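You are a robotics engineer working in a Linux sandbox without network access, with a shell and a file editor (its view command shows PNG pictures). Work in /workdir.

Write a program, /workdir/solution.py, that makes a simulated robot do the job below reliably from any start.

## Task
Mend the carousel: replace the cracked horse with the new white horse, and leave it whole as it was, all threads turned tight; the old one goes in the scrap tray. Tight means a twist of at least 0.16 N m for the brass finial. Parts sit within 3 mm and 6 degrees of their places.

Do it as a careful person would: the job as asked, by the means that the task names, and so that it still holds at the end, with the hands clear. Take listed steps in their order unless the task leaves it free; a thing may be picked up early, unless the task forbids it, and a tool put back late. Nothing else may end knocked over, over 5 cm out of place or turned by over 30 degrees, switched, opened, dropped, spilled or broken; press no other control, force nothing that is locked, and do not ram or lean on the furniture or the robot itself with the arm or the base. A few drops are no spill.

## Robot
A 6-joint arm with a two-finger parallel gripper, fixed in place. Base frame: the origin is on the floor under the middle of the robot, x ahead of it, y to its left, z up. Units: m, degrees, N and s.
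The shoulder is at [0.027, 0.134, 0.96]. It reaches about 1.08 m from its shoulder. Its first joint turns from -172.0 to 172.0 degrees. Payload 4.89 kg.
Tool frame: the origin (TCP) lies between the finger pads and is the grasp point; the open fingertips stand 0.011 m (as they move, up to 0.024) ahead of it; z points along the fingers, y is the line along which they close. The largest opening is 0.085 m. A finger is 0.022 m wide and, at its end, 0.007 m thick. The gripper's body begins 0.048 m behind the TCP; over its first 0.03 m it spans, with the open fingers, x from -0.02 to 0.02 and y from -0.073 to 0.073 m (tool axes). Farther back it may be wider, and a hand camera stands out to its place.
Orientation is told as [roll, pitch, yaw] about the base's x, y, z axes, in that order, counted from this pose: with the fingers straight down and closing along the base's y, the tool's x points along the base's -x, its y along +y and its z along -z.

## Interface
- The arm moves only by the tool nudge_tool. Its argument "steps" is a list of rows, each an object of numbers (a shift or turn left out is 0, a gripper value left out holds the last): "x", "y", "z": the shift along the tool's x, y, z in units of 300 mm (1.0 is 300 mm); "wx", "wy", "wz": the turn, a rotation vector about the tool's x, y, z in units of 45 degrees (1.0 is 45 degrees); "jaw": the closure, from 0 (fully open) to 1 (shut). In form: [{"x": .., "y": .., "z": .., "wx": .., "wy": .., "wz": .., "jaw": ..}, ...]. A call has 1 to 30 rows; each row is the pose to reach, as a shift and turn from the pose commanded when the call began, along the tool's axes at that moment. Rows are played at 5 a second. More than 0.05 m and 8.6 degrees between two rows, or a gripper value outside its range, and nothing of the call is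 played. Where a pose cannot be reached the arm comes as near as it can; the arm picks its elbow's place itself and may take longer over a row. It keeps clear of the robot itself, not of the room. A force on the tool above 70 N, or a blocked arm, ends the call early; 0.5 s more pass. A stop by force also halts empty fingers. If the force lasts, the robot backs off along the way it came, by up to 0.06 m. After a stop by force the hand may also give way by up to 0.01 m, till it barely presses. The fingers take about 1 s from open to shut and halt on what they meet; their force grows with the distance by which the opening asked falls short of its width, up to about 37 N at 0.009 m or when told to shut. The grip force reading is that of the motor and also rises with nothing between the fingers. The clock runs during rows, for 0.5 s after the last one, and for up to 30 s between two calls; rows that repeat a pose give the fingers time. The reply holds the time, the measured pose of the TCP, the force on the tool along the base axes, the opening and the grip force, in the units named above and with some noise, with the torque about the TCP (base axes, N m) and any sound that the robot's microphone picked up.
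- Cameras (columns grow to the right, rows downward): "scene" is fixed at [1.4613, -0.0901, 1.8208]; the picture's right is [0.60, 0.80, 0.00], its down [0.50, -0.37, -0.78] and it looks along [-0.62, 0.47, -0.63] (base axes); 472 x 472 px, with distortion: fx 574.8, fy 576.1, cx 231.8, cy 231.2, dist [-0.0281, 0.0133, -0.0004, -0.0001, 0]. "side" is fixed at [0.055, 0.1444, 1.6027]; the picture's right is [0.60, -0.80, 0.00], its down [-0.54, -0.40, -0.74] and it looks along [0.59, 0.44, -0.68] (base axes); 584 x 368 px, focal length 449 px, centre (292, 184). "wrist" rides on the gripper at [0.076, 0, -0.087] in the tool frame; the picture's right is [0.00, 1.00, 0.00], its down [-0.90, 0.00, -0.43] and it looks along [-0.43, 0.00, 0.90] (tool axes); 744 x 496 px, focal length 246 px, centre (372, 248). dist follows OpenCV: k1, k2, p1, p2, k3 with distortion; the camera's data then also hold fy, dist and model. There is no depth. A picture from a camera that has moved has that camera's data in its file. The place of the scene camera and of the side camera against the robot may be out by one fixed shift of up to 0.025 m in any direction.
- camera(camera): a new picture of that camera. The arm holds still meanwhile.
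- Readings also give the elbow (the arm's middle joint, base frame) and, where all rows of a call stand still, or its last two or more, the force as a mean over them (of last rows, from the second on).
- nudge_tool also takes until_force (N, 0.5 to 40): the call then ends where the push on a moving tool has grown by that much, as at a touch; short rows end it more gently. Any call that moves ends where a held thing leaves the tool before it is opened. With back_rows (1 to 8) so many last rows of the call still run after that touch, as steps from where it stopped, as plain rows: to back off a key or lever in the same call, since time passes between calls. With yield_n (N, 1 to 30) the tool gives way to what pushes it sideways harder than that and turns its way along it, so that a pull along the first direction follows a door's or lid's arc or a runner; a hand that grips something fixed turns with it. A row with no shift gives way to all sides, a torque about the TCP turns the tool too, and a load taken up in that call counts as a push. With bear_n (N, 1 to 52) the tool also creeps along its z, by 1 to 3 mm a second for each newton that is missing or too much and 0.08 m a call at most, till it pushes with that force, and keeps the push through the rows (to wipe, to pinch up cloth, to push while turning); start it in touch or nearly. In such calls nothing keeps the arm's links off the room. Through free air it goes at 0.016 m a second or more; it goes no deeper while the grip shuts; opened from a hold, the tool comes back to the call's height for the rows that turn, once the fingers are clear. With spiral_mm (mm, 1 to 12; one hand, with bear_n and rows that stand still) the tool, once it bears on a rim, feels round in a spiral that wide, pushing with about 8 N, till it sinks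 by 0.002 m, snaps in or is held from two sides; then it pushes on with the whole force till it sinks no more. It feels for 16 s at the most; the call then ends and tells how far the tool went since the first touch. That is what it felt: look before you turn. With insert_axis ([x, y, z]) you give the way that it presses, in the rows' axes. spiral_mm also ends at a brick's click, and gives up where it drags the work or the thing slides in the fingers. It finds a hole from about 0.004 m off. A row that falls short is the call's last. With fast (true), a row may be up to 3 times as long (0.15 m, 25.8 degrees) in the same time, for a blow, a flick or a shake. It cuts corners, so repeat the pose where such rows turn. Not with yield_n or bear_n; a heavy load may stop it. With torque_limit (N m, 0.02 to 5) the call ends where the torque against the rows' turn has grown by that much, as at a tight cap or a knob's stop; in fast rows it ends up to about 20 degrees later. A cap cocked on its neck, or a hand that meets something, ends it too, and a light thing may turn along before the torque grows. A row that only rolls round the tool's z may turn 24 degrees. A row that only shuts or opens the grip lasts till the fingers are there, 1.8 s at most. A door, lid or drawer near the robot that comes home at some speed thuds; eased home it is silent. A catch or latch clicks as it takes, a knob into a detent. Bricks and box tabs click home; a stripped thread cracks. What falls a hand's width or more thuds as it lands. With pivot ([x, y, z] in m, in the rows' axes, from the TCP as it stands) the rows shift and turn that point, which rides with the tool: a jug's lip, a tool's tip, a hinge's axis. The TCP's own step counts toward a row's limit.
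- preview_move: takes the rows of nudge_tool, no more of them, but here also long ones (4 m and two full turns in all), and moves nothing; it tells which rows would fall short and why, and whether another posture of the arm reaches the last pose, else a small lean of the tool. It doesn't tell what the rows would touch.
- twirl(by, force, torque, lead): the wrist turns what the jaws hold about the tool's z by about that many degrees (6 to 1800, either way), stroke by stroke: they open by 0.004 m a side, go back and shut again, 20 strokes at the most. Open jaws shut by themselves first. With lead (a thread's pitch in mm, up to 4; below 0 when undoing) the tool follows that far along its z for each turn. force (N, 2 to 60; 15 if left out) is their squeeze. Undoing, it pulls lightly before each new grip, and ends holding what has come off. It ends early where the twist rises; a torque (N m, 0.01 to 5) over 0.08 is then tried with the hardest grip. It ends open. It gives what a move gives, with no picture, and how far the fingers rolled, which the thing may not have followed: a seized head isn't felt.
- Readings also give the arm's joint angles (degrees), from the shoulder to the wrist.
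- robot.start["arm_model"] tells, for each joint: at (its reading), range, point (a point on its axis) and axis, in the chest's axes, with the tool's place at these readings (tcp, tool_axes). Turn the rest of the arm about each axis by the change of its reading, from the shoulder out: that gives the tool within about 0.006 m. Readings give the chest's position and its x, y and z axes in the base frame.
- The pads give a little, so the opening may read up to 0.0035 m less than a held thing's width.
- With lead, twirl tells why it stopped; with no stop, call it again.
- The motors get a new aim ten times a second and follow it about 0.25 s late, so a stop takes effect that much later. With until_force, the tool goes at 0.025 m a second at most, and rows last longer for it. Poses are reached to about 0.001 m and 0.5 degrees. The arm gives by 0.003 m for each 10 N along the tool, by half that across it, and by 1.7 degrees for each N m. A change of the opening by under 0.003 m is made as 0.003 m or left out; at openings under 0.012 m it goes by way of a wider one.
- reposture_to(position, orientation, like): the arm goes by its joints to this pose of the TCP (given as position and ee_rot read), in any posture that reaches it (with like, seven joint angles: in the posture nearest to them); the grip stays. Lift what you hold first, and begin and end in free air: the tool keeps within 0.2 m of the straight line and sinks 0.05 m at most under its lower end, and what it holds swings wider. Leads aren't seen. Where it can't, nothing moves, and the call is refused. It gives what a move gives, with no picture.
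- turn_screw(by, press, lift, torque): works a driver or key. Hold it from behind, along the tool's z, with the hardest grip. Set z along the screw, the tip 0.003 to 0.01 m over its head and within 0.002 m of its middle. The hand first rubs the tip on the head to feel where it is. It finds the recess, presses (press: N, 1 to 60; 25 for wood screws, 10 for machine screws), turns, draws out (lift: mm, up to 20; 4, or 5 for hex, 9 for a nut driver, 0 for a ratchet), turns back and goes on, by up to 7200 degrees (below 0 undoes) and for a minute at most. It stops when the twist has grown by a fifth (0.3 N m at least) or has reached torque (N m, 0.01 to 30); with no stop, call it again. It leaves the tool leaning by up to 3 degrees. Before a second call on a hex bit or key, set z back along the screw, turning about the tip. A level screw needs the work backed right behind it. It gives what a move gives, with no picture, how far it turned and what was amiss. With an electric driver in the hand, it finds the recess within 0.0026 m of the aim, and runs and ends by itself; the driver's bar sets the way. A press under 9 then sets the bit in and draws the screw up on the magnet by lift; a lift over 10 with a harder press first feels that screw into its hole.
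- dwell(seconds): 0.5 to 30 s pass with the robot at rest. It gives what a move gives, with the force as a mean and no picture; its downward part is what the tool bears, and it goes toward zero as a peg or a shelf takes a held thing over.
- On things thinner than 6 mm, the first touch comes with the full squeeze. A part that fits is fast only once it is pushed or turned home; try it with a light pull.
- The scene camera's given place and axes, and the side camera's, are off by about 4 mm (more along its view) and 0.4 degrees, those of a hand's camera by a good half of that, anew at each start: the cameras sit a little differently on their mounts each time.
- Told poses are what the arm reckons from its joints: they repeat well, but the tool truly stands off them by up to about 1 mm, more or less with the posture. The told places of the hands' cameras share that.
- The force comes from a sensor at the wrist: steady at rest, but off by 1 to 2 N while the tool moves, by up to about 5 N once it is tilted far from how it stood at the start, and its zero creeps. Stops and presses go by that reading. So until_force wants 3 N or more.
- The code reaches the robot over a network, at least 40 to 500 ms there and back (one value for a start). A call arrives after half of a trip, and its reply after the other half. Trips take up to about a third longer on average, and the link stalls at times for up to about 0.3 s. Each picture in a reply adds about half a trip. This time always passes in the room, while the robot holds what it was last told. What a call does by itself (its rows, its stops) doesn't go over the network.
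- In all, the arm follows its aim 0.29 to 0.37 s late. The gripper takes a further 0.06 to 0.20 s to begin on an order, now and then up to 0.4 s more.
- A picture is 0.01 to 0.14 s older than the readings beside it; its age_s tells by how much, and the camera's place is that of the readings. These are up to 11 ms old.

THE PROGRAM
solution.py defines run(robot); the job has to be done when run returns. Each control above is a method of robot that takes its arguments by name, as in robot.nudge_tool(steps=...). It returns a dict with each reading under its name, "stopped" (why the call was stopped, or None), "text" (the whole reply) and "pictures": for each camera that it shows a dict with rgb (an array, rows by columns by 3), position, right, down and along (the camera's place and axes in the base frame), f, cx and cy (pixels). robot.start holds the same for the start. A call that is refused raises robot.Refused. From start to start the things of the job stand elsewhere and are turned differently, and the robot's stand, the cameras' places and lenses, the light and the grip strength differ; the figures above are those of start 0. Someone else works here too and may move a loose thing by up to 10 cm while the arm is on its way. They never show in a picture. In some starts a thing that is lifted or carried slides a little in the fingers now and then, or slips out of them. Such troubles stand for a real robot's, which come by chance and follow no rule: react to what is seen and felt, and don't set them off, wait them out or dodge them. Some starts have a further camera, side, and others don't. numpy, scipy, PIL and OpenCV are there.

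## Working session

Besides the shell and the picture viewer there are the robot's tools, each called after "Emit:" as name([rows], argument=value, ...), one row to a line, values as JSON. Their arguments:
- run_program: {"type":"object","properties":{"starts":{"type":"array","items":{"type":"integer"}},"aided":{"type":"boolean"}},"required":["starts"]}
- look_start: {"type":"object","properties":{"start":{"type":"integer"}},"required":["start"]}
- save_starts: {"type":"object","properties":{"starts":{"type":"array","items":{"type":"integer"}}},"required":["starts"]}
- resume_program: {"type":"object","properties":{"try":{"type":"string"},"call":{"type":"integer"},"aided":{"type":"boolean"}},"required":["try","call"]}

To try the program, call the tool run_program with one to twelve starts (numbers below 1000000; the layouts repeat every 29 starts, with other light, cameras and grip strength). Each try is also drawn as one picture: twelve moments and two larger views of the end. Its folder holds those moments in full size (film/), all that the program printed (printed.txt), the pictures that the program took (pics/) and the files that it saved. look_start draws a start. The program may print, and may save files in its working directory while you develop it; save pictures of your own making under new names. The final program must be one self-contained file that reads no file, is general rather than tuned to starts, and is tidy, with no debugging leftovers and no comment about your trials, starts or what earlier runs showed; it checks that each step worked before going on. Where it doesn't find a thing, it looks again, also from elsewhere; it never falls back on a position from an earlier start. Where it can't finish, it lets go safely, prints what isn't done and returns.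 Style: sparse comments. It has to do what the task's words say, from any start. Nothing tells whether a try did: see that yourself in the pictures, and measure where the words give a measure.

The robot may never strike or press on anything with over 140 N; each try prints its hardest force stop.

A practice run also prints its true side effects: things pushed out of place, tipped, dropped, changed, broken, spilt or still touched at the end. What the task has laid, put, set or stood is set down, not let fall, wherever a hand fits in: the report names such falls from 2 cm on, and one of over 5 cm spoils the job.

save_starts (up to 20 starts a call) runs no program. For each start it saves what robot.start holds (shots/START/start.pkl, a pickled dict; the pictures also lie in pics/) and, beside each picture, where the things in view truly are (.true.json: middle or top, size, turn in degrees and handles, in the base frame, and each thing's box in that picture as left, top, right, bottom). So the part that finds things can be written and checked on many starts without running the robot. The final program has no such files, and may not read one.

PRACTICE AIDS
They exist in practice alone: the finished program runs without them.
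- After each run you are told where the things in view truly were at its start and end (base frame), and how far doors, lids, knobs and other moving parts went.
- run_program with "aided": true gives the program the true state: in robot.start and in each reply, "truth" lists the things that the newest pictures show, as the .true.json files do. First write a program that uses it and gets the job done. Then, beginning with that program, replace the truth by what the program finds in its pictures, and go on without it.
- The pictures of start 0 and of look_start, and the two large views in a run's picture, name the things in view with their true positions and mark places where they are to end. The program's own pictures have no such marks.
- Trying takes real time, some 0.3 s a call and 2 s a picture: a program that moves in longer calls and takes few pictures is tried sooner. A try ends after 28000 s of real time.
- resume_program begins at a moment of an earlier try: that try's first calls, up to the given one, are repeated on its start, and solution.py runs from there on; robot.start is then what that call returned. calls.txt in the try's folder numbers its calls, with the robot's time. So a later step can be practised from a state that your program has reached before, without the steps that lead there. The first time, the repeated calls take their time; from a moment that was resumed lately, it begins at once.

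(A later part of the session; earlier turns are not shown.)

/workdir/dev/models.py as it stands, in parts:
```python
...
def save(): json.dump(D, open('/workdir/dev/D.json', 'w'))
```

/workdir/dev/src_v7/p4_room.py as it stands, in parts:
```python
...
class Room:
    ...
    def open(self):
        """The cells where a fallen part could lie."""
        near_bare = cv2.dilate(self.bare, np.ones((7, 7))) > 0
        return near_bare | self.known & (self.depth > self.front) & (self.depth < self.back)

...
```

```bash
cd /workdir && ls runs/056_start6027 | head; ls runs/056_start6027/pics | wc -l; ls runs/056_start6027/film; wc -l runs/056_start6027/calls.txt; cat src/p6*.py
```

```text
calls.txt
film
film.png
pics
printed.txt
solution.py
172
00_0s.png
01_26s.png
02_48s.png
03_72s.png
04_94s.png
05_125s.png
06_159s.png
07_200s.png
08_259s.png
09_322s.png
10_397s.png
11_490s.png
287 runs/056_start6027/calls.txt


# ---------------------------------------------------------------- the job

STROKE, ATTEMPTS = 236.0, 8
TIGHT, FIRM = 0.16, 0.23
STROKE_RISE = PITCH * STROKE / 360


class Job(Bench):
    def __init__(self, robot):
        super().__init__(robot)
        self.rise, self.threaded = 0.0, True
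        self.pulled = self.scrapped = False
        self.sweep = self.canopy_yaw = None

    def survey(self):
        """Finds everything, and calibrates the hand camera on the canopy."""
        arm, canopy = self.arm, self.canopy
        canopy.height_slack = 0.006
        chart = Chart((0, 0), 1.0, 0.006)
        maps = [np.abs(stripe_map(chart, View(picture), TABLE + CANOPY_SEAT)).astype(np.float32)
                for picture in arm.robot.start['pictures'].values()]
        for cell in chart.peaks(sum(cv2.dilate(m, np.ones((9, 9))) + 0.3 * m for m in maps), 0.2, 0.0):
            self.centre = at_height(chart.xy[cell], TABLE)
            with suppress(Trouble):
                first = self.search(canopy)
                break
        else:
            raise Trouble('the carousel is not found')
        gains = CREAM / np.median(first.colours(canopy.pose(CREAM_STRIPES))[0], 0)
        first.rgb *= gains
        arm.balance *= gains
        facing = Room([first], canopy.pose.p).facing
        views = [self.sight(canopy, lambda: hand(canopy.pose.p + 0.1 * EZ - 0.08 * heading(facing), facing, 25), 0.045)]
        high = min(facing + STROKE / 2, joints(finial_grip(canopy.pose.p, facing))[1] + ROLL_LIMIT - 8)
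        self.sweep = high - STROKE, high
        for yaw in np.linspace(high, high - STROKE, 3):
            views.append(self.sight(canopy, lambda: self.over_finial(yaw)))
        self.calibrate([first] + views)
        self.centre = at_height(canopy.pose.p, TABLE)
        self.room = Room(views[1:], self.centre)
        self.room.see(first, views[0])
        for part in (self.tray, self.block):
            if not any(part.spot(view, self.centre) for view in [first] + views):
                self.search(part)
        for point, radius in ((self.centre, 0.13), (self.tray.pose.p, 0.15), (self.block.pose.p, 0.1)):
            self.room.explain(point, radius)

    def calibrate(self, views):
        """Corrects the camera's mount so that all views show the canopy in one place."""
        canopy = self.canopy
        guess = upright(at_height(canopy.pose.p, TABLE + CANOPY_SEAT), canopy.pose.yaw)
        pose = fit(canopy_model, views, guess, (0.005, 0.005, 0.001, 0, 3), (16, 12, 9, 6, 4, 3, 2, 2),
                   np.r_[[0.003] * 3, np.radians([0.4] * 3)])
        if not all((seen := canopy.match(view, pose)) and gap(seen.p, pose.p) < 0.002 for view in views):
            self.arm.mount[:] = 0
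            raise Trouble('the views of the canopy do not agree')
        canopy.pose, canopy.height_slack = pose, Part.height_slack

    # ---- the finial

    def over_finial(self, yaw):
        return finial_grip(self.canopy.pose((0, 0, HUB_TOP + 0.03)), yaw)

    def grip_on_rod(self, yaw):
        """Grips the finial if it is seen on the rod, and tells whether it was."""
        view = self.sight(self.canopy, lambda: self.over_finial(yaw), 0.045)
        self.centre = at_height(self.canopy.pose.p, TABLE)
        self.tray.spot(view)
        self.block.spot(view)
        pose = upright(self.canopy.pose((0, 0, HUB_TOP + self.rise)))
        if not self.threaded and gold(view.colours(pose(FINIAL_MARKS[GOLD][:, :3]))[0]).mean() < 0.55:
            self.finial.fallen = True
            return False
        self.finial.pose, self.finial.fallen = pose, False
        self.grip(self.finial, finial_grip(pose.p, yaw))
        return True

    def regrip(self, yaw, opening):
        """Opens, goes round to that yaw on the carousel's axis, and closes to the opening."""
        arm = self.arm
        arm.jaws(FINIAL_WIDTH + 0.009)
        arm.roll(to_state(arm.aim)[5] - yaw)
        seen = self.canopy.match(arm.look(), self.canopy.pose)
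        if seen and gap(seen.p, self.canopy.pose.p) > 0.0015:
            self.canopy.pose = seen
        self.finial.pose = upright(self.canopy.pose((0, 0, HUB_TOP + self.rise)))
        arm.settle(finial_grip(self.finial.pose.p, yaw))
        arm.jaws(opening)
        self.grasp = self.finial.squeezed(arm.tool.inv() @ self.finial.pose)
        self.check_grip()

    def pull_test(self, force):
        """Tells whether the thread holds the finial; if not, it is lifted off the rod."""
        arm = self.arm
        low = arm.tool.p[2]
        arm.touch(raised(arm.aim, 0.008), force)
        self.check_grip()
        self.threaded = arm.tool.p[2] < low + 0.0015
        if not self.threaded:
            arm.go(Pose(at_height(arm.aim.p, low + 0.012), arm.aim.R), pace=0.004)
        return self.threaded

    def canopy_room(self):
        """The spot that is kept free for the canopy while that is still to come off."""
        due = self.canopy.pose.p[2] > TABLE + 0.05 and not self.pulled
        return [disc(self.parking(self.canopy)[0], CANOPY_RADIUS, 0)] if due else []

    def retrieve_finial(self):
        if self.finial.fallen:
            self.stand(self.finial, self.canopy_room())

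    def unscrew(self):
        for _ in range(16):
            if self.threaded:
                self.rise = min(self.rise + STROKE_RISE, THREAD)
                share = 1.0 if self.rise < THREAD else 0.5
                self.arm.roll(-share * STROKE, -share * STROKE_RISE)
            if self.rise == THREAD and not self.pull_test(3.0):
                return
            self.regrip(self.sweep[0], 0.0)
        raise Trouble('the finial does not come off')

    def remove_finial(self):
        finial = self.finial
        point, yaw = self.parking(finial, self.canopy_room())
        if not self.held:
            if not self.grip_on_rod(self.sweep[0]):
                return
            self.unscrew()
        self.look()
        self.lay(upright(point, finial.pose.yaw + yaw - to_state(self.arm.tool)[5]))
        finial.fallen = not finial.spot(self.look())

    def take_finial(self):
        finial = self.finial
        yaw = self.stand(finial)

        def grip():
            tool = finial_grip(finial.pose.p, yaw)
            if ease(tool, self.obstacles(finial), 0.045) < -0.002:
                raise Trouble('the finial stands in an awkward place')
            return tool

        self.sight(finial, lambda: backed(grip(), 0.03), 0.045)
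        self.grip(finial, grip())
        self.arm.go(raised(self.arm.aim, 0.012), pace=0.006)

    def over_rod(self):
        canopy = self.canopy
        for _ in range(4):
            self.centre = at_height(canopy.pose.p, TABLE)
            self.carry(finial_grip(self.centre + (ROD_TOP + 0.012) * EZ, self.sweep[1] - STROKE / 2))
            if not canopy.spot(self.look()):
                self.search(canopy)
            elif gap(self.centre, canopy.pose.p) < 0.008:
                return
        raise Trouble('the canopy does not stay put')

    def start_thread(self):
        """The fingers keep hold of the finial until its thread has caught."""
        arm = self.arm
        for nudge in NUDGES:
            self.over_rod()
            tip = at_height(self.canopy.pose.p + nudge, TABLE + ROD_TOP)
            above = self.tool_for(upright(tip + 0.01 * EZ, self.finial.pose.yaw))
            arm.settle(above)
            arm.touch(raised(above, -0.019))
            self.check_grip()
            arm.roll(STROKE / 2, step=12.0, bear_n=3.0)
            if self.pull_test(5.0):
                self.rise = THREAD - STROKE_RISE / 2
                return
        raise Trouble('the thread does not catch')

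    def screw_on(self):
        arm, finial = self.arm, self.finial
        if self.held:
            ready = not finial.fallen and abs(arm.width - FINIAL_WIDTH) < 0.0028 and finial.pose.lean < 8
        else:
            ready = gap(finial.pose.p, self.canopy.pose.p) < 0.03 and self.grip_on_rod(self.room.facing)
        if not ready:
            self.take_finial()
        if not self.threaded:
            self.start_thread()
        for _ in range(16):
            self.regrip(self.sweep[1], FINIAL_WIDTH - 0.0035)
            slow = self.rise < STROKE_RISE + 0.7 * PITCH
            stopped = arm.roll(STROKE, min(STROKE_RISE, self.rise), 9.0 if slow else 24.0, torque_limit=0.08)
            self.rise = max(self.rise - PITCH * (self.sweep[1] - to_state(arm.tool)[5]) / 360, 0.0)
            if stopped and slow:
                break
        self.rise = 0.0
        self.tighten()
        self.release()

    def tighten(self):
        """Turns on by small steps with the hardest grip; the twist is read after each, at rest."""
        arm, twist = self.arm, 0.0
        arm.jaws(FINIAL_WIDTH + 0.009)
        idle = arm.reply['torque'][2]
        self.regrip(self.room.facing, 0.0)
        for _ in range(24):
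            arm.roll(4.0)
            twist = max(twist, arm.reply['torque'][2] - idle)
            if twist >= FIRM:
                return
        if twist < TIGHT + 0.02:
            raise Trouble('the finial does not get tight')

    # ---- the canopy

    def take_canopy(self):
        canopy = self.canopy

        def grip():
            grips = [hub_grip(canopy.pose.p, outward(canopy.pose.p) + swing) for swing in (0, 30, -30, 60, -60)]
            obstacles = self.obstacles(canopy, 'rod')
            best = max(grips, key=lambda tool: min(ease(tool, obstacles, 0.045), 0.005))
            if canopy.pose.p[2] < TABLE + 0.05 and ease(best, obstacles, 0.045) < 0:
                canopy.fallen = True
                raise Trouble('the canopy stands in an awkward place')
            return best

        view = self.search(canopy)
        self.tray.spot(view)
        self.block.spot(view)
        self.sight(canopy, lambda: backed(grip(), 0.035), 0.045)
        on_column = canopy.pose.p[2] > TABLE + 0.05
        if on_column:
            self.centre, self.canopy_yaw = at_height(canopy.pose.p, TABLE), self.canopy_yaw or canopy.pose.yaw
        self.grip(canopy, grip())
        self.arm.go(raised(self.arm.aim, ROD_TOP - CANOPY_SEAT + 0.008 if on_column else 0.02), pace=0.01)

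    def canopy_sits(self):
        """Looks whether the canopy is on its column."""
        canopy, seat = self.canopy, upright(self.centre + CANOPY_SEAT * EZ, self.canopy.pose.yaw)
        if canopy.fallen:
            self.travel(next(self.overviews()))
        before, canopy.pose = canopy.pose, seat
        sits = canopy.spot(self.look()) and close(upright(canopy.pose.p), upright(seat.p), 0.005, 1)
        canopy.pose, canopy.fallen = canopy.pose if sits else before, not sits
        return sits

    def remove_canopy(self):
        canopy = self.canopy
        if not canopy.fallen or not self.held and self.canopy_sits():
            point, yaw = self.parking(canopy)
            if not self.held:
                self.take_canopy()
            self.look()
            self.lay(upright(point, canopy.pose.yaw + yaw - to_state(self.arm.tool)[5]))
            canopy.fallen = not canopy.spot(self.look())
        if canopy.fallen:
            self.stand(canopy)

    def close_canopy(self):
        canopy = self.canopy
        if canopy.fallen:
            if not self.held and self.canopy_sits():
                return
            self.stand(canopy)
        if not self.held:
            self.take_canopy()
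        self.look()

        def above(yaw):
            return self.tool_for(upright(self.base.pose((ROD_TOP + 0.01) * EZ), yaw))

        # As it was if the arm can do that; else turned on by whole stripes.
        turn = max(self.canopy_yaw + 60 * np.array([0, 1, -1, 2, -2, 3]), key=lambda yaw: (
            abs(wrap(to_state(above(yaw))[5] - outward(self.centre))) < 80, min(spare(above(yaw)), 0.003)))
        self.carry(above(turn))
        self.look()
        self.seat(lambda: upright(self.base.pose(CANOPY_SEAT * EZ), turn), ROD_TOP - CANOPY_SEAT - CANOPY_BORE,
                  self.base)
        self.release()
        self.centre = at_height(self.base.pose.p, TABLE)
        if not self.canopy_sits():
            raise Trouble('the canopy does not sit on its column')

    # ---- the horses

    def place(self):
        return socket_pose(self.base.pose, self.socket)

    def find_cracked(self):
        base, facing = self.base, self.room.facing
        for swing in (0, 50, -50):
            self.travel(hand(at_height(self.centre - 0.07 * heading(facing + swing), 1.04), facing + swing, 20), 0.02)
            view = self.look()
            if not base.spot(view, self.centre):
                view = self.search(base)
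            self.centre = at_height(base.pose.p, TABLE)
            tans = [tanness(view, socket_pose(base.pose, k)) for k in range(4)]
            if max(tans) > 0.3:
                self.socket = int(np.argmax(tans))
                self.old.pose = self.place()
                return
        raise Trouble('no horse looks cracked')

    def in_socket(self, horse):
        """Looks at the socket from close by, and tells whether that horse stands in it."""
        view = self.sight(self.base, lambda: backed(pole_grip(self.place(), 0, 35), 0.035), 0.018)
        self.centre = at_height(self.base.pose.p, TABLE)
        found = horse.match(view, self.place(), 1.5)
        tan = tanness(view, self.place()) * (1 if horse is self.old else -1)
        if found and tan > 0.2 and horse_likeness(view, found) > 0.5 and close(found, self.place(), 0.003, 8):
            horse.pose = found
            return True
        return False

    def gate(self, towards):
        """A pose beside the socket by which a horse gets in or out without passing over the others."""
        steps = ((0.07, -0.01), (-0.07, -0.01), (0.045, -0.035), (-0.045, -0.035), (0, -0.05))
        return min((self.place() @ upright((x, y, CARRY - TABLE - DECK)) for x, y in steps),
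                   key=lambda pose: gap(pose.p, towards))

    def beds(self):
        old = self.old
        yaw = old.pose.course if old.pose.lean > 45 else to_state(self.arm.tool)[5]
        return rests(old, self.tray.pose(TRAY_FLOOR * EZ), old.lying(), yaw)

    def take_old(self):
        """Takes the cracked horse from its socket, or from wherever it has fallen."""
        arm, old = self.arm, self.old
        if gap(old.pose.p, self.place().p) < 0.03 and self.in_socket(old):
            self.grip(old, pole_grip(old.pose, 0, 35))
            self.pulled = True
            arm.go(raised(arm.aim, CARRY - old.pose.p[2]), pace=0.006)
            self.look()
            arm.go(raised(arm.aim, CARRY - old.pose.p[2]), self.tool_for(self.gate(self.tray.pose.p)), pace=0.03)
        elif self.pulled:
            self.scrapped = False
            self.locate(old)
            self.scrapped = self.in_tray(old.pose)
            self.pick_up(old, self.beds())
        else:
            raise Trouble('the cracked horse is not seen in its socket')

    def scrap_old(self):
        old, tray = self.old, self.tray
        if not self.held:
            self.take_old()
        for _ in range(4):
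            before, carried = tray.pose, self.arm.tool @ self.grasp
            self.carry(self.tool_for(old.resting(at_height(tray.pose.p, TABLE + TRAY_TOP + 0.013), carried.R)))
            if not tray.spot(self.look()):
                self.search(tray)
            elif gap(before.p, tray.pose.p) < 0.01:
                break
        self.lay(self.reachable(self.beds()))
        self.locate(old)
        self.scrapped = self.in_tray(old.pose)
        if not self.scrapped:
            raise Trouble('the cracked horse does not lie in the tray')

    def in_tray(self, horse):
        balls = placed(self.tray.pose.inv() @ horse, HORSE_BALLS)
        return np.abs(balls[:, :2]).max() < TRAY_HALF and (balls[:, 2] - balls[:, 3]).min() < TRAY_FLOOR + 0.005

    def on_block(self, view):
        """The new horse's pose in the block's axes, if it is seen there; its peg goes in four ways."""
        block = self.block.pose
        matches = (self.new.match(view, block @ upright(BLOCK_SEAT * EZ, 90 * k), 1.5) for k in range(4))
        best = max(filter(None, matches), key=lambda pose: pose.support, default=None)
        return best and block.inv() @ best

    def new_grip(self, horse):
        """The grip on the pole that leaves the most room, both at the block and at the socket.
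        Failing that, one with which the horse can be given a quarter turn on its block.
        """
        obstacles = self.obstacles(self.new)

        def margin(choice):
            swing, tilt = choice
            here = ease(pole_grip(horse, swing, tilt), obstacles, 0.02)
            if abs(swing) > 45:
                there = ease(pole_grip(horse, swing + 90 * np.sign(swing), tilt), obstacles, 0.02)
                return min(0.012, here, there) - 0.009
            there = pole_grip(self.place(), swing, tilt)
            return min(0.012, here, spare(there), spare(raised(there, 0.03)))

        swings = 0, -15, 15, -30, 30, -45, 45, 135, -135, 90, -90
        return pole_grip(horse, *max(((swing, tilt) for tilt in (25, 35, 10) for swing in swings), key=margin))

    def take_new(self):
        """Takes the new horse off its block. Tells whether it is then held from its outer side."""
        new, block = self.new, self.block

        def aloof(swing):
            away = outward(block.pose.p)
            return eased(hand(at_height(block.pose.p - 0.06 * heading(away), 1.02), away + swing, 15))

        views = (self.sight(block, lambda: aloof(swing), 0.018) for swing in (20, 65))
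        stand = next(filter(None, map(self.on_block, views)), None)
        for _ in range(3):
            if not stand:
                break
            view = self.sight(block, lambda: backed(self.new_grip(block.pose @ stand), 0.035), height=0.99)
            before, stand = stand, self.on_block(view)
            if stand and close(stand, before, 0.005, 15) and horse_likeness(view, block.pose @ stand) > 0.4:
                new.pose = block.pose @ stand
                self.grip(new, self.new_grip(new.pose))
                self.arm.go(raised(self.arm.aim, 0.02), pace=0.006)
                return self.grasp.inv().R[1, 2] > 0.06
        return False

    def stand_new(self):
        """Puts the new horse back on its block after a fall, or else where it can be gripped for that."""
        new, block = self.new, self.block
        if not self.held:
            new.pose = new.pose or block.pose
            self.locate(new)
        yaws = sorted(block.pose.yaw + 90 * np.arange(4), key=lambda yaw: abs(wrap(yaw + 90 - outward(block.pose.p))))
        goals = [upright(block.pose(BLOCK_SEAT * EZ), yaw) for yaw in yaws]
        if not self.held:
            self.pick_up(new, goals)
        goal = self.reachable([] if self.astray else goals)
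        if goal.lean > 1:
            self.lay(goal)
            return
        stand = block.pose.inv() @ goal
        self.carry(self.tool_for(raised(goal, 0.03)))
        block.spot(self.look())
        self.seat(lambda: block.pose @ stand, PEG, block)
        self.release()

    def fit_new(self):
        arm, new, base = self.arm, self.new, self.base
        for _ in range(6):
            if self.held and self.fit_to_seat() or not self.held and self.take_new():
                break
            if not self.held and new.pose and gap(new.pose.p, self.place().p) < 0.03 and self.in_socket(new):
                return
            self.stand_new()
        else:
            raise Trouble('the new horse cannot be taken')
        base.spot(self.look())
        for _ in range(3):
            self.centre = at_height(base.pose.p, TABLE)
            self.carry(self.tool_for(self.gate(new.pose.p)))
            if not base.spot(self.look()):
                self.search(base)
            elif gap(self.centre, base.pose.p) < 0.008:
                break
        arm.go(self.tool_for(raised(self.place(), CARRY - TABLE - DECK)), pace=0.02)
        base.spot(self.look())
        self.seat(self.place, PEG, base)
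        self.release()
        if not self.in_socket(new):
            raise Trouble('the new horse does not sit in its socket')

    def fit_to_seat(self):
        """Tells whether the horse is held so that the hand stays outside the carousel."""
        return ease(self.tool_for(self.place()), self.obstacles('column', 'rod'), 0.02) > 0.003 \
            and self.grasp.inv().R[1, 2] > 0.1 and not self.astray

    # ---- when a step has failed

    def recover(self):
        """Gets the hand into free air; it keeps what it holds, unless the thread holds that too."""
        arm = self.arm
        arm.feel(2.0)
        if self.held is self.finial and self.threaded:
            self.release()
        if not self.held:
            arm.jaws(max(arm.width, 0.02) + 0.004 * (arm.width < 0.04))
        with suppress(Trouble):
            arm.go(eased(raised(arm.aim, 0.02)), pace=0.01)
        if self.held:
            self.look()

    def finish(self):
        """Puts down what is still held, and takes the hand away."""
        part = self.held
        with suppress(Trouble):
            if part:
                attitudes = part.lying() if isinstance(part, Horse) else part.standing() + part.lying()
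                self.lay(self.reachable(self.parked(part, attitudes)))
        with suppress(Trouble):
            if self.centre is not None:
                self.travel(next(self.overviews()))


def run(robot):
    job = Job(robot)
    steps = [(job.survey, 'find the parts'), (job.remove_finial, 'take the finial off'),
             (job.retrieve_finial, 'stand the finial up'), (job.remove_canopy, 'take the canopy off'),
             (job.find_cracked, 'find the cracked horse'), (job.retrieve_finial, 'stand the finial up'),
             (job.scrap_old, 'lay the cracked horse in the tray'), (job.fit_new, 'fit the new horse'),
             (job.close_canopy, 'put the canopy back'), (job.screw_on, 'screw the finial tight')]
    failures = 0
    while steps and failures < ATTEMPTS:
        step, task = steps[0]
        try:
            step()
            steps, failures = steps[1:], 0
        except (Trouble, robot.Refused) as trouble:
            failures += ATTEMPTS // 2 if isinstance(trouble, Lost) else 1
            print(f'Could not {task}: {trouble}.')
            with suppress(Trouble, robot.Refused):
                job.recover()
            can_wait = step == job.retrieve_finial and failures >= ATTEMPTS // 2 \
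                or step == job.scrap_old and job.pulled and failures >= ATTEMPTS
            if can_wait and not job.held:
                steps, failures = steps[1:], 0
    with suppress(robot.Refused):
        job.finish()
    undone = [task for step, task in steps if step not in (job.retrieve_finial, job.scrap_old)]
    undone[:0] = ['lay the cracked horse in the tray'] * (not job.scrapped)
    print('Not done: ' + '; '.join(undone) + '.' if undone else 'The carousel is mended.')
```

```bash
cd /workdir && cat src/p5*.py
```

```text
# ---------------------------------------------------------------- handling the parts

CRUISE, CARRY = 1.06, TABLE + 0.064
FINIAL_TCP, HUB_FOOT, POLE_PINCH = 0.0259, 0.0397, 0.086
SWINGS = np.array(sorted(range(-180, 180, 20), key=abs))
NUDGES = 0.0013 * np.vstack([np.zeros((2, 3)), heading(np.array([0, 180, 90, 270])),
                             1.6 * heading(np.array([45, 225, 135, 315]))])


def finial_grip(point, yaw):
    return hand(point + FINIAL_TCP * EZ, yaw)


def hub_grip(point, yaw, tilt=15):
    """The fingertips stay just above the roof."""
    pinch = point + (HUB_FOOT + 0.011 * np.sin(np.radians(abs(tilt)))) * EZ
    pinch += 0.0002 * (tilt - np.clip(tilt, -15, 15)) * heading(yaw)
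    return backed(hand(pinch, yaw, tilt), fingertips(HUB_WIDTH))


def pole_grip(horse, swing, tilt):
    return backed(hand(horse(POLE_PINCH * EZ), horse.yaw + 90 + swing, tilt), 0.018)


def low_grips(pinch, yaw, width, floor):
    """Grips with the fingertips on a point just above the floor, closing across that bearing."""
    for side, tilt in ((0, -40), (0, -55), (180, 30), (180, 42), (0, -20), (180, 0), (0, 0), (0, 30), (180, -20),
                       (180, -40), (0, -30), (180, 15), (0, -10), (0, 15), (0, 45), (180, -55)):
        tool = backed(hand(pinch, yaw + side, tilt), fingertips(width) - 0.009)
        lift = 0.002 - min(tip_height(tool, opening, floor) for opening in (width, width + 0.014))
        if lift < 0.013:
            yield raised(tool, max(lift, 0))


def rests(part, point, attitudes, yaw):
    """Poses of the part at rest on the point: each of the attitudes, turned ever farther from the yaw."""
    return [part.resting(point, turned(EZ, yaw + swing) @ R) for R in attitudes for swing in SWINGS]


class Finial(Loose):
    width, balls, marks, middle = FINIAL_WIDTH, FINIAL_BALLS, FINIAL_MARKS, FINIAL_GRIP / 2 * EZ
    footprint, doubt, trust = 0.03, 0.0025, 0.63
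    askews = 0, 25, -25, 12, -12, 55, -55, 40, -40, 90, 72, -72
    grip = staticmethod(finial_grip)

    def holds(self, pose, askew, floor):
        return [(tool, self.width) for tool in low_grips(pose(self.middle), pose.course + askew, self.width, floor)]

    def squeezed(self, grasp):
        return Pose(grasp.p - grasp(self.middle)[1] * EY, grasp.R)

    def lying(self):
        """Attitudes in which it stays down."""
        return [self.tipped(123), self.tipped(90)]

    def standing(self):
        """Attitudes in which it stands, or from which it rights itself."""
        return [self.tipped(lean) for lean in (0, 15, 28, 38)]


class Canopy(Loose):
    width, balls, marks, middle = HUB_WIDTH, CANOPY_BALLS, CANOPY_MARKS, 0.02 * EZ
    footprint, grain = CANOPY_RADIUS + 0.006, 3
    grip = staticmethod(hub_grip)

    def holds(self, pose, askew, floor):
        """By the hub, by the rim from above and below, or by the hem from inside and outside."""
        rim = [backed(hand(0.055 * heading(a) + 0.0112 * EZ, a + 180 + askew, 106) @ upright(0 * EZ, side),
                      fingertips(0.013)) for a in SWINGS for side in (90, -90)]
        hem = [backed(hand(HEM * heading(a) + 0.008 * EZ, a + side, 180), fingertips(0))
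               for a in SWINGS for side in (90, -90)]
        hub = [hub_grip(0 * EZ, yaw, tilt) for tilt in (15, 30, -30, 45, -45) for yaw in SWINGS]
        grips = (hub, self.width), (rim, 0.013), (hem, 0.003)
        return [(pose @ tool, width) for tools, width in grips for tool in tools
                if tip_height(pose @ tool, width + 0.014, floor) > 0.002]

    def lying(self):
        return [self.tipped(145)]

    def standing(self):
        return [self.tipped(0)] + [self.tipped(lean) @ turned(EZ, roll)
                                   for lean in (52, 60) for roll in (0, 30, -30, 60, -60)]


class Horse(Loose):
    width, balls, marks, middle = POLE_WIDTH, HORSE_BALLS, HORSE_MARKS, 0.06 * EZ
    footprint, trust = 0.04, 0.57
    slides, sways, askews = (3, 6, 10, 13, 17, 21), (-10, -5, 0, 5, 10), (0, 25, -25, 45, -45)
    grip = staticmethod(finial_grip)

    def holds(self, pose, askew, floor):
        """By the top of the pole, or by the peg."""
        body = shell(pose, self.balls[(self.balls[:, 2] > 0.028) & (self.balls[:, 2] < 0.066)])
        return [(tool, self.width) for height in (0.088, 0.003)
                for tool in low_grips(pose(height * EZ), pose.course + askew, self.width, floor)
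                if clearance(arm_balls(tool, self.width + 0.014), body) > 0]

    def squeezed(self, grasp):
        """The flat pads turn the pole square to them."""
        pole, pinch = grasp.R[:, 2], 0.015 * EZ
        turn = turned(unit(np.cross(EY, pole)), np.degrees(np.arcsin(pole[1])))
        return Pose(pinch, turn) @ Pose(grasp.p - pinch, grasp.R)

    def settled(self, pose):
        on_side = leaning(90, 90 * np.sign(pose.R[2, 1]))
        return self.resting(at_height(pose(self.middle), TABLE), turned(EZ, pose.course) @ on_side)

    def lying(self):
        """On its side if the hand allows; else so that it topples onto its side, or as it is."""
        return [leaning(lean, side * roll) for lean, roll in ((80, 90), (90, 90), (90, 50), (90, 130))
                for side in (1, -1)] + [self.tipped(self.pose.lean)] * (self.pose.lean > 60)


class Bench:
    """The arm, the things on the sideboard, and ways to find, take and place them."""

    def __init__(self, robot):
        self.arm = Arm(robot)
        self.base = Part('carousel', base_model, base_guesses, 90)
        self.block = Part('block', block_model, block_guesses, 90)
        self.tray = Part('tray', tray_model, tray_guesses, 90, 0.45)
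        self.canopy = Canopy('canopy', canopy_model, canopy_guesses, 60)
        self.finial = Finial('finial', finial_model, finial_guesses, 0.01, 0.45)
        self.old, self.new = Horse('cracked horse', horse_model), Horse('new horse', horse_model)
        self.centre = self.room = self.socket = self.held = self.grasp = self.span = None
        self.tried, self.astray = [], False

    # ---- what stands where

    def shapes(self, *without):
        """A cloud of points for each of the carousel's upper parts, wherever it is."""
        clouds = {'column': np.vstack([disc(self.centre, 0.019, z) for z in (DECK, 0.145)]),
                  'rod': np.vstack([disc(self.centre, 0.004, z) for z in (0.145, ROD_TOP)]),
                  self.new: np.vstack([disc(self.block.pose.p, 0.03, z) for z in (0.03, 0.107)])}
        if self.socket is None:
            clouds['horses'] = np.vstack([disc(self.centre, 0.06, z) for z in (DECK, 0.142)])
        else:
            clouds.update({k: shell(socket_pose(self.base.pose, self.socket + k), HORSE_BALLS) for k in (1, 2, 3)})
        clouds.update({part: shell(part.pose, part.balls)
                       for part in (self.canopy, self.finial, self.old, self.new) if part.pose})
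        return [cloud for part, cloud in clouds.items() if part not in (self.held, *without)]

    def obstacles(self, *without):
        flats = [slab(part.pose, *size) for part, size in ((self.tray, (TRAY_HALF, TRAY_TOP, TRAY_FLOOR)),
                                                           (self.block, (BLOCK_HALF, BLOCK_TOP, BLOCK_TOP)))
                 if part not in without]
        return np.vstack([self.room.obstacles(), disc(self.centre, CANOPY_RADIUS, DECK), *flats,
                          *self.shapes(*without)])

    def floor(self, points):
        """The heights at which a thing would lie there."""
        height = DECK * (np.linalg.norm((points - self.centre)[..., :2], axis=-1) < CANOPY_RADIUS)
        for part, half, top in ((self.tray, TRAY_HALF, TRAY_FLOOR), (self.block, BLOCK_HALF, BLOCK_TOP)):
            height = np.where(np.abs(part.pose.inv()(points)[..., :2]).max(-1) < half, top, height)
        return TABLE + height

    def parking(self, part, taken=()):
        """The best free spot for a part: roomy, near the carousel and well back from the front edge."""
        obstacles, room = self.obstacles(part), self.room
        free = room.free(np.vstack([obstacles, *taken]))[::3, ::3] - part.footprint
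        costs = 0.04 * room.chart.distance(self.centre) + 0.1 * np.maximum(room.front + 0.2 - room.depth, 0)
        best, spot = -1.0, None
        for xy, margin, cost in zip(room.chart.xy[::3, ::3][free > 0], free[free > 0], costs[::3, ::3][free > 0]):
            point = at_height(xy, TABLE)
            for swing in (0, 30, -30):
                if min(0.025, margin) - cost > best:
                    tool = part.grip(point, outward(point) + swing)
                    space = min(0.025, margin, ease(tool, obstacles, part.width + 0.016))
                    if space > 0.002 and space - cost > best:
                        best, spot = space - cost, (point, outward(point) + swing)
        if spot is None:
            raise Trouble(f'there is no room for the {part.name}')
        return spot

    def parked(self, part, attitudes, taken=(), count=3):
        """Poses in those attitudes on free spots."""
        points = []
        with suppress(Trouble):
            for _ in range(count):
                points.append(self.parking(part, [*taken, *(disc(point, 0.02, 0) for point in points)])[0])
        return [pose for point in points for pose in rests(part, point, attitudes, self.room.facing + 180)]

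    # ---- getting about and looking

    def travel(self, target, opening=None, height=CRUISE):
        arm, way = self.arm, []
        if gap(arm.tool.p, target.p) > 0.02 or not close(Pose(target.p, arm.tool.R), target, 1.0, 45):
            ends = [eased(raised(end, max(height - end.p[2], 0))) for end in (arm.aim, target)]
            way = ends[:1] * 2 + [from_state(state) for state in waypoints(ends, 0.04, 7.4)] + ends[1:]
        if self.room:
            way = [self.room.off_wall(tool, arm_balls(tool, opening or arm.width)) for tool in way]
        arm.go(*way, target, opening=opening)

    def carry(self, target):
        """Takes the held part to the tool pose, no higher than what stands on the way calls for."""
        arm = self.arm
        load = placed(self.grasp, self.held.balls) + (0, 0, 0, 0.012)
        obstacles = self.obstacles()
        obstacles = obstacles[obstacles[:, 2] < TABLE + 1]
        way, heights = [], []
        for tool in [arm.aim] + [from_state(state) for state in waypoints([arm.aim, target], 0.025, 12)]:
            tool = self.room.off_wall(tool, np.vstack([arm_balls(tool, self.span), placed(tool, load)]))
            balls = np.vstack([arm_balls(tool, self.span) + (0, 0, 0, 0.003), placed(tool, load)])
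            sunk = TABLE - (balls[:, 2] - balls[:, 3])[-len(load):].min()
            way.append(tool)
            heights.append(tool.p[2] + np.clip(lift_over(balls, obstacles), sunk + 0.008, sunk + ROD_TOP - 0.005))
        heights = np.array([max(heights[max(k - 1, 0):k + 2]) for k in range(len(way))])
        heights = np.minimum(np.maximum.accumulate(heights), np.maximum.accumulate(heights[::-1])[::-1])
        heights[0], heights[-1] = max(heights[0], way[0].p[2]), max(heights[-1], way[-1].p[2])
        arm.go(*(eased(Pose(at_height(tool.p, z), tool.R)) for tool, z in zip(way, heights)), target, pace=0.03)

    def look(self):
        view = self.arm.look()
        if self.held:
            self.check_grip()
            expected = self.arm.tool @ self.grasp
            seen = self.held.in_hand(view, expected, self.arm.tool(0.02 * EZ))
            self.held.pose, self.astray = seen or expected, not seen
            self.grasp = self.arm.tool.inv() @ self.held.pose
        return view

    def overviews(self):
        away = outward(self.centre)
        for back, side, z in ((0.12, 0, 1.17), (0.12, 0.18, 1.17), (0.14, -0.18, 1.17), (0.22, 0, 1.26)):
            point = self.centre - back * heading(away) + side * heading(away + 90)
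            yield eased(hand(at_height(point, z), outward(point) + 20))

    def search(self, part):
        for stance in self.overviews():
            self.travel(stance, None if self.held else FULL_OPENING)
            view = self.arm.look()
            if part.spot(view, self.centre):
                return view
        raise Lost(f'the {part.name} is not found')

    def sight(self, part, stance, opening=None, height=CRUISE):
        """Goes to the stance that belongs to the part's place, until the part is seen to be there."""
        for _ in range(5):
            before = part.pose
            self.travel(stance(), opening, height)
            view = self.look()
            if not part.spot(view):
                self.search(part)
            elif gap(part.pose.p, before.p) < 0.008 and abs(wrap(part.pose.yaw - before.yaw)) < 10:
                return view
        raise Trouble(f'the {part.name} does not stay put')

    def close_ups(self, part, point):
        """Pictures of the point from three sides, with the other parts blanked out."""
        others, obstacles, chosen, views = self.obstacles(part), self.obstacles(), [], []

        def blocked(stance):
            return clearance(tagged(np.linspace(stance(CAMERA_AT), point + 0.015 * EZ, 20)[:-2], 0.006), others) < 0

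        stances = [backed(hand(point, outward(point) + swing, tilt), distance + 0.04 * part.grain)
                   for distance in (0.07, 0.15, 0.24) for tilt in (10, 30, -10, 45) for swing in SWINGS[:-3]]
        stances = sorted((tool for tool in stances if ease(tool, obstacles, 0.045) > 0.012), key=blocked)
        for alike, stance in product((0.9, 0.96, 0.99), stances):
            side = unit(stance(CAMERA_AT) - point)
            if len(chosen) < 3 and all(side @ unit(other(CAMERA_AT) - point) < alike for other in chosen):
                chosen.append(stance)
        for stance in sorted(chosen, key=lambda tool: abs(to_state(tool)[5] - to_state(self.arm.tool)[5])):
            with suppress(Short):
                self.travel(stance, 0.045)
            views.append(self.look())
            for cloud in self.shapes(part) if part is not self.canopy else ():
                views[-1].hide(cloud)
        return views

    def locate(self, part):
        """Finds a part wherever and however it has come to rest."""
        along, back = heading(self.room.facing + 90), heading(self.room.facing)
        middle = self.centre + ((self.room.front + self.room.back) / 2 - self.centre @ back) * back
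        places = [part.pose(part.middle)] + [middle + side * along + depth * back for side, depth in (
            (0.16, 0.1), (0.12, -0.12), (-0.16, -0.08), (-0.1, 0.14), (0.4, 0.08), (0.4, -0.12), (-0.4, -0.12))]
        visited = []
        while places and len(visited) < 14:
            here = at_height(places.pop(0), TABLE + 0.01)
            visited.append(here)
            views = self.close_ups(part, here)
            found = part.sightings(views, here, self.room, self.floor) if len(views) > 1 else []
            if found and found[0].support > 0.35 + 3 * gap(found[0](part.middle), here) / part.grain:
                part.adopt(found[0])
                return
            hints = [pose(part.middle) for pose in found if pose.support > 0.2]
            places[:0] = [hint for hint in hints if min(gap(hint, place) for place in visited) > 0.015][:1]
        raise Lost(f'the {part.name} is not found')

    # ---- holding

    def check_grip(self):
        if self.arm.width < 0.4 * self.span:
            part, self.held = self.held, None
            part.pose, part.fallen = self.arm.tool @ self.grasp, True
            if part is not self.canopy:
                part.pose = upright(at_height(part.pose(part.middle), TABLE))
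            raise Trouble(f'the {part.name} is not in the fingers')

    def grip(self, part, tool, span=None):
        """Closes on the part. Without a span it is the usual grip, whose width is checked."""
        arm = self.arm
        arm.settle(backed(tool, 0.03))
        if arm.touch(tool, 4.0, 0.005):
            arm.go(backed(tool, 0.03))
            raise Trouble(f'the fingers met something on their way to the {part.name}')
        arm.settle(tool)
        arm.jaws(0.0)
        self.held, self.span, self.astray = part, span or part.width, False
        self.grasp = part.squeezed(arm.tool.inv() @ part.pose)
        self.check_grip()
        if not span and abs(arm.width - part.width) > 0.0028:
            part.fallen = True
            self.release()
            raise Trouble(f'the {part.name} is not gripped properly')

    def release(self):
        arm, part = self.arm, self.held
        part.pose, self.held = arm.tool @ self.grasp, None
        arm.jaws(max(arm.width, self.span) + 0.014)
        arm.go(eased(backed(arm.tool, 0.03 if self.span == part.width else 0.06)), pace=0.015)

    def tool_for(self, place):
        return place @ self.grasp.inv()

    def plan(self, part, pose, goals, askew=0, least=0.002):
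        """A grip and its span with which the part, lying in that pose, can be taken to one of the goals."""
        obstacles = self.obstacles(part)
        holds = [(part.squeezed(tool.inv() @ pose).inv(), tool, span)
                 for tool, span in part.holds(pose, askew, self.floor)
                 if ease(tool, obstacles, span + 0.014) > least
                 and ease(backed(tool, 0.03), obstacles, span + 0.014) > max(least, 0)
                 and not any(close(tool, other, 0.004, 10) for other in self.tried)]
        return next(((tool, span) for goal, (hold, tool, span) in product(goals, holds)
                     if ease(goal @ hold, obstacles, span + 0.014) > 0.007), None)

    def stops(self, part, goals):
        """Ways to lay the part down from which it can be taken to one of the goals."""
        return (stop for stop in self.parked(part, part.lying()) if self.plan(part, part.settled(stop), goals))

    def pick_up(self, part, goals):
        hold = self.plan(part, part.pose, goals)
        if not hold:
            choices = goals + list(self.stops(part, goals)), self.parked(part, part.lying(), count=8)
            plans = (self.plan(part, part.pose, aims, askew, least)
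                     for least, aims, askew in product((0.002, -0.006), choices, part.askews))
            hold = next(filter(None, plans), None)
        if not hold:
            raise Lost(f'the {part.name} lies where the fingers cannot get at it')
        tool, span = hold
        self.tried.append(tool)
        self.travel(backed(tool, 0.03), span + 0.014)
        self.grip(part, tool, span)
        self.arm.go(raised(self.arm.tool, 0.012), pace=0.006)
        self.tried.pop()

    def reachable(self, goals):
        """The first goal at which the held part can be set down, or else a stop on the way there, or any spot."""
        part, obstacles = self.held, self.obstacles()

        def choices():
            yield from goals
            yield from self.stops(part, goals)
            yield from self.parked(part, part.lying(), count=8)

        for goal in choices():
            if ease(self.tool_for(goal), obstacles, self.span + 0.014) > 0.003:
                return goal
        raise Trouble(f'there is no way to set the {part.name} down')

    def lay(self, goal):
        """Sets the held part down; the fingertips stay off the floor."""
        arm = self.arm
        self.carry(self.tool_for(raised(goal, 0.025)))
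        self.look()
        tool = self.tool_for(goal)
        leeway = tip_height(tool, self.span + 0.014, self.floor) - 0.002
        arm.go(raised(tool, 0.014), pace=0.02)
        if not arm.touch(raised(tool, -min(leeway, 0.014))) and leeway > 0.014 and goal.lean < 10:
            raise Trouble(f'the {self.held.name} found nothing to rest on')
        self.check_grip()
        self.release()

    def stand(self, part, taken=()):
        """Sees to it that the finial or the canopy stands free on the sideboard; gives the yaw to take it with."""
        part.fallen = True
        for _ in range(6):
            if not self.held:
                self.locate(part)
                pose, obstacles = part.pose, self.obstacles(part)
                for yaw in outward(pose.p) + np.array([0, 30, -30]):
                    if pose.lean < 12 / part.grain and pose.p[2] < TABLE + 0.003 \
                            and ease(part.grip(pose.p, yaw), obstacles, 0.045) > 0.002:
                        part.pose, part.fallen = upright(at_height(pose.p, TABLE), pose.yaw), False
                        return yaw
            goals = self.parked(part, part.standing(), taken)
            if not self.held:
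                self.pick_up(part, goals)
            self.lay(self.reachable(goals))
        raise Lost(f'the {part.name} does not stand up')

    def seat(self, place, depth, holder):
        """Lowers the held part by depth into place(), feeling round where it lands on the rim."""
        arm, part = self.arm, self.held
        for nudge in NUDGES:
            arm.settle(raised(self.tool_for(Pose(place().p + nudge, place().R)), depth + 0.003))
            rest = arm.feel()
            for _ in range(4):
                arm.touch(raised(self.tool_for(Pose(place().p + nudge, place().R)), -0.004))
                push = at_height(arm.feel() - rest, 0)
                self.check_grip()
                if (arm.tool @ self.grasp).p[2] > place().p[2] + 0.0015:
                    self.look()
                left = (arm.tool @ self.grasp).p[2] - place().p[2]
                if left < (0.0015 if depth < 0.02 else 0.003):
                    return
                if left > depth - 0.003:
                    break
                nudge = nudge + 0.0005 * unit(push)
                arm.go(raised(self.tool_for(Pose(place().p + nudge, place().R)), left + 0.001), pace=0.005)
            arm.go(raised(arm.aim, depth + 0.005 - left), pace=0.01)
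            holder.spot(self.look())
            if self.astray:
                raise Trouble(f'the {part.name} has shifted in the fingers')
        raise Trouble(f'the {part.name} does not go in')
```

View /workdir/runs/056_start6027/film.png

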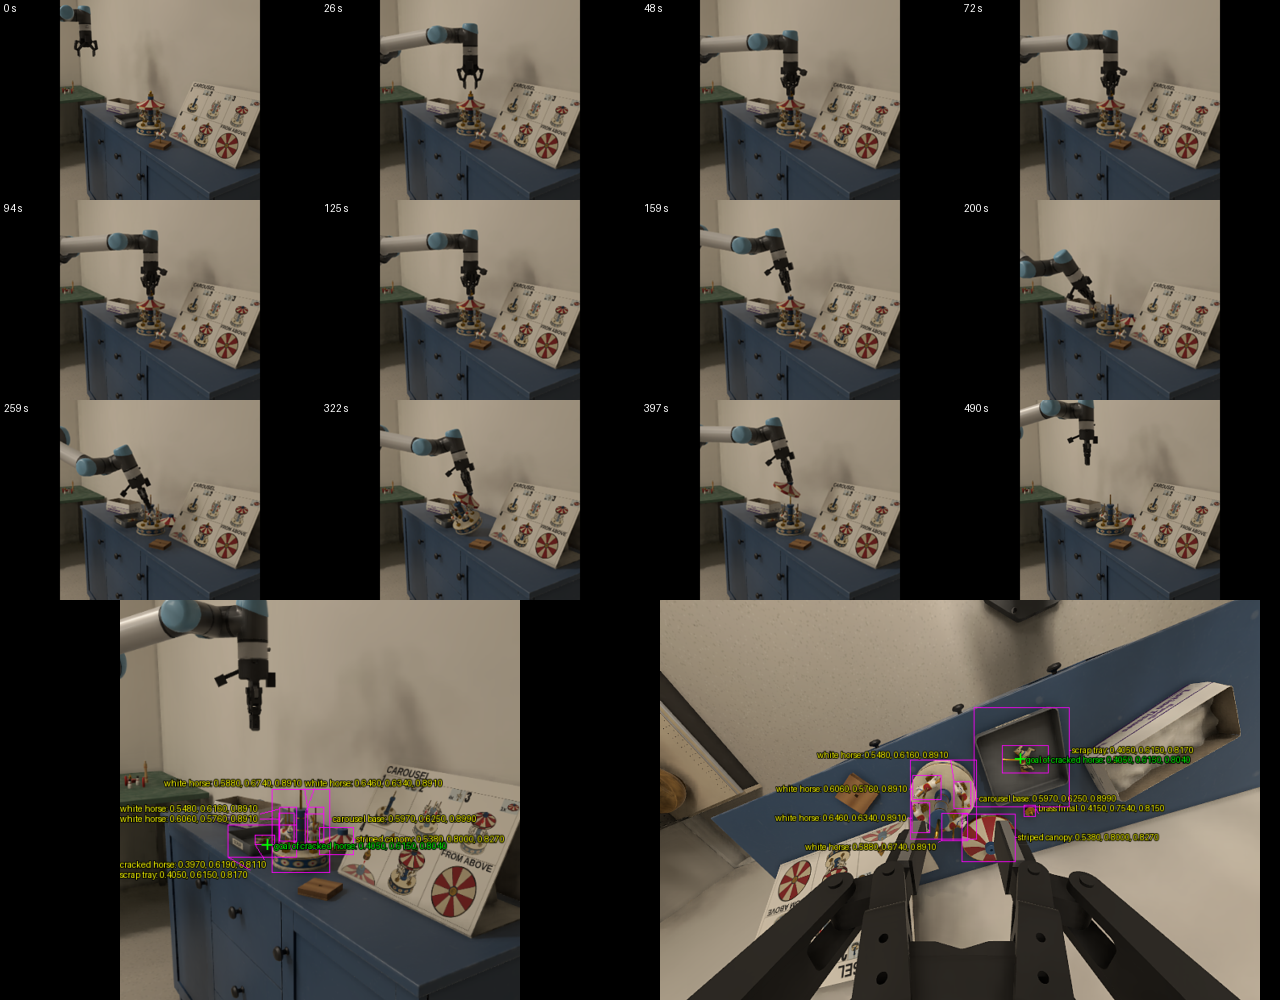

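```bash
cd /workdir && sed -n 150,240p runs/056_start6027/calls.txt | cut -c1-200
```

```text
150 303.0 s camera
151 304.6 s nudge_tool
152 306.0 s nudge_tool
153 307.4 s nudge_tool
154 308.8 s dwell
155 313.2 s nudge_tool
156 314.5 s dwell
157 314.9 s camera
158 316.5 s nudge_tool
159 318.4 s nudge_tool
160 319.7 s dwell
161 320.1 s camera
162 321.7 s nudge_tool
163 323.4 s nudge_tool
164 324.8 s dwell
165 325.1 s camera
166 326.7 s nudge_tool
167 328.5 s nudge_tool
168 329.8 s dwell
169 330.1 s camera
170 331.7 s nudge_tool
171 333.9 s nudge_tool
172 334.2 s camera
173 337.4 s dwell
174 339.2 s nudge_tool
175 339.5 s camera
176 340.0 s camera
177 342.1 s nudge_tool
178 342.4 s camera
179 344.2 s nudge_tool
180 345.6 s nudge_tool
181 347.0 s nudge_tool
182 348.3 s dwell
183 349.8 s nudge_tool
184 351.1 s dwell
185 351.5 s camera
186 353.1 s nudge_tool
187 353.4 s camera
188 356.5 s dwell
189 358.4 s nudge_tool
190 358.7 s camera
191 359.2 s camera
192 361.2 s nudge_tool
193 361.6 s camera
194 363.4 s nudge_tool
195 364.8 s nudge_tool
196 366.2 s nudge_tool
197 367.5 s dwell
198 368.9 s nudge_tool
199 370.2 s dwell
200 370.6 s camera
201 372.2 s nudge_tool
202 372.5 s camera
203 375.6 s dwell
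204 377.4 s nudge_tool
205 377.8 s camera
206 378.3 s camera
207 380.3 s nudge_tool
208 380.7 s camera
209 382.5 s nudge_tool
210 383.9 s nudge_tool
211 385.3 s nudge_tool
212 386.6 s dwell
213 388.1 s nudge_tool
214 389.4 s dwell
215 389.7 s camera
216 391.3 s nudge_tool
217 391.6 s camera
218 394.7 s dwell
219 396.5 s nudge_tool
220 396.8 s camera
221 397.4 s camera
222 399.4 s nudge_tool
223 399.7 s camera
224 401.5 s nudge_tool
225 402.9 s nudge_tool
226 404.3 s nudge_tool
227 405.6 s dwell
228 407.0 s nudge_tool
229 408.3 s dwell
230 408.6 s camera
231 410.3 s nudge_tool
232 410.6 s camera
233 413.7 s dwell
234 415.5 s nudge_tool
235 415.8 s camera
236 416.4 s camera
237 418.4 s nudge_tool
238 418.7 s camera
239 420.5 s nudge_tool
240 421.9 s nudge_tool
```

```bash
cd /workdir && ls runs/056_start6027/pics | grep png | tr '\n' ' '; python3 - <<'E'
from PIL import Image
a=[Image.open(f'/workdir/runs/056_start6027/film/{n}') for n in ('08_259s.png','09_322s.png','10_397s.png')]
print([i.size for i in a])
W=sum(i.size[0] for i in a); H=a[0].size[1]
o=Image.new('RGB',(W,H)); x=0
for i in a: o.paste(i,(x,0)); x+=i.size[0]
o.save('/tmp/f6027.png')
E
```

```text
000_scene.png 000_side.png 000_wrist.png 002_wrist.png 005_wrist.png 008_wrist.png 011_wrist.png 014_wrist.png 016_wrist.png 024_wrist.png 031_wrist.png 038_wrist.png 048_wrist.png 055_wrist.png 063_wrist.png 070_wrist.png 076_wrist.png 082_wrist.png 088_wrist.png 091_wrist.png 097_wrist.png 099_wrist.png 102_wrist.png 108_wrist.png 110_wrist.png 116_wrist.png 118_wrist.png 121_wrist.png 126_wrist.png 130_wrist.png 132_wrist.png 140_wrist.png 142_wrist.png 144_wrist.png 147_wrist.png 149_wrist.png 154_wrist.png 157_wrist.png 159_wrist.png 170_wrist.png 172_wrist.png 174_wrist.png 182_wrist.png 184_wrist.png 192_wrist.png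 196_wrist.png 201_wrist.png 205_wrist.png 208_wrist.png 212_wrist.png 213_wrist.png 215_wrist.png 222_wrist.png 224_wrist.png 228_wrist.png 229_wrist.png 231_wrist.png 238_wrist.png 240_wrist.png 244_wrist.png 245_wrist.png 247_wrist.png 254_wrist.png 256_wrist.png 259_wrist.png 260_wrist.png 263_wrist.png 270_wrist.png 272_wrist.png 275_wrist.png 276_wrist.png 279_wrist.png 286_wrist.png 288_wrist.png 291_wrist.png 292_wrist.png 294_wrist.png 302_wrist.png 304_wrist.png 307_wrist.png 308_wrist.png 310_wrist.png 318_wrist.png 320_wrist.png 323_wrist.png 325_wrist.png [(640, 400), (640, 400), (640, 400)]
```

View /tmp/f6027.png

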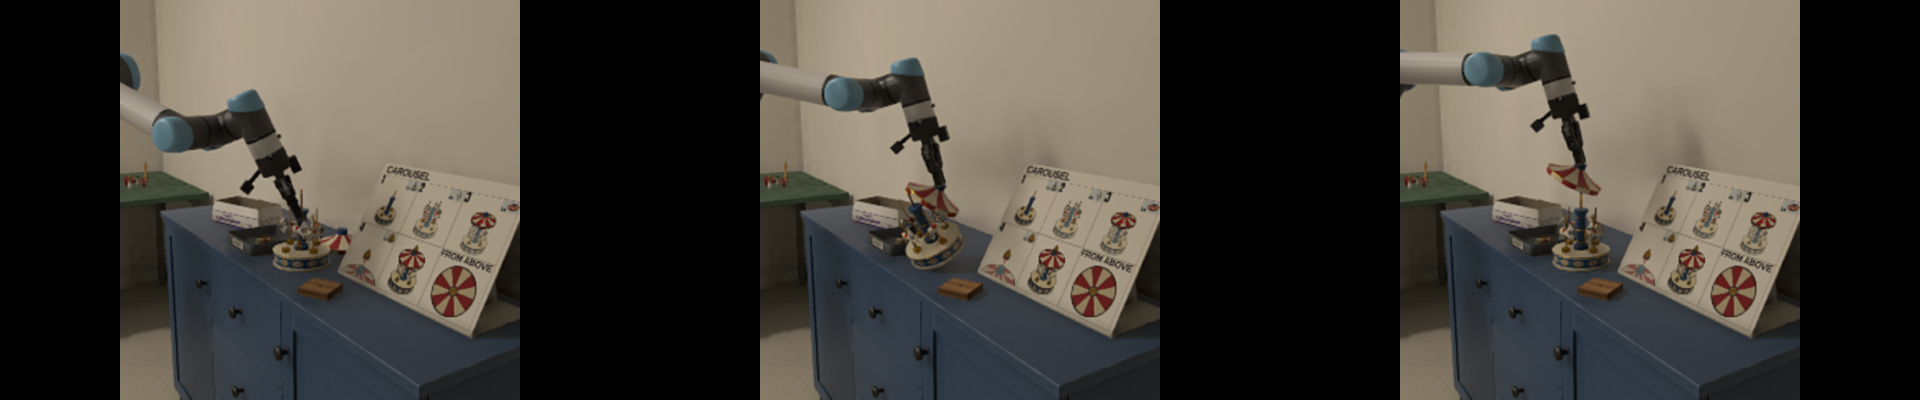

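```bash
cd /workdir && sed -n 135,160p runs/056_start6027/calls.txt; python3 - <<'E'
from PIL import Image, ImageDraw
import json
names=['157','159','170','172','174','182','184','192','196','201','205','208']
o=Image.new('RGB',(3*620,4*413))
for k,n in enumerate(names):
    i=Image.open(f'/workdir/runs/056_start6027/pics/{n}_wrist.png').convert('RGB').resize((620,413))
    j=json.load(open(f'/workdir/runs/056_start6027/pics/{n}_wrist.json'))
    ImageDraw.Draw(i).text((5,5),n+' '+str([round(x,3) for x in j['position']]),fill=(255,255,0))
    o.paste(i,(k%3*620,k//3*413))
o.save('/tmp/w6027.png')
print(j)
E
```

```text
135 274.9 s nudge_tool
136 277.1 s nudge_tool
137 277.4 s camera
138 281.2 s nudge_tool
139 281.5 s camera
140 286.5 s nudge_tool
141 286.9 s camera
142 288.5 s nudge_tool
143 289.9 s nudge_tool
144 291.3 s nudge_tool
145 293.7 s nudge_tool
146 295.5 s nudge_tool
147 297.2 s nudge_tool
148 297.6 s camera
149 302.7 s nudge_tool
150 303.0 s camera
151 304.6 s nudge_tool
152 306.0 s nudge_tool
153 307.4 s nudge_tool
154 308.8 s dwell
155 313.2 s nudge_tool
156 314.5 s dwell
157 314.9 s camera
158 316.5 s nudge_tool
159 318.4 s nudge_tool
160 319.7 s dwell
{'position': [0.5333, 0.5425, 1.128], 'right': [-0.7747, 0.6323, 0.0056], 'down': [0.4721, 0.5725, 0.6705], 'along': [0.4207, 0.5221, -0.7419], 'f': 246.3, 'cx': 372.0, 'cy': 248.0, 'age_s': 0.044}
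```

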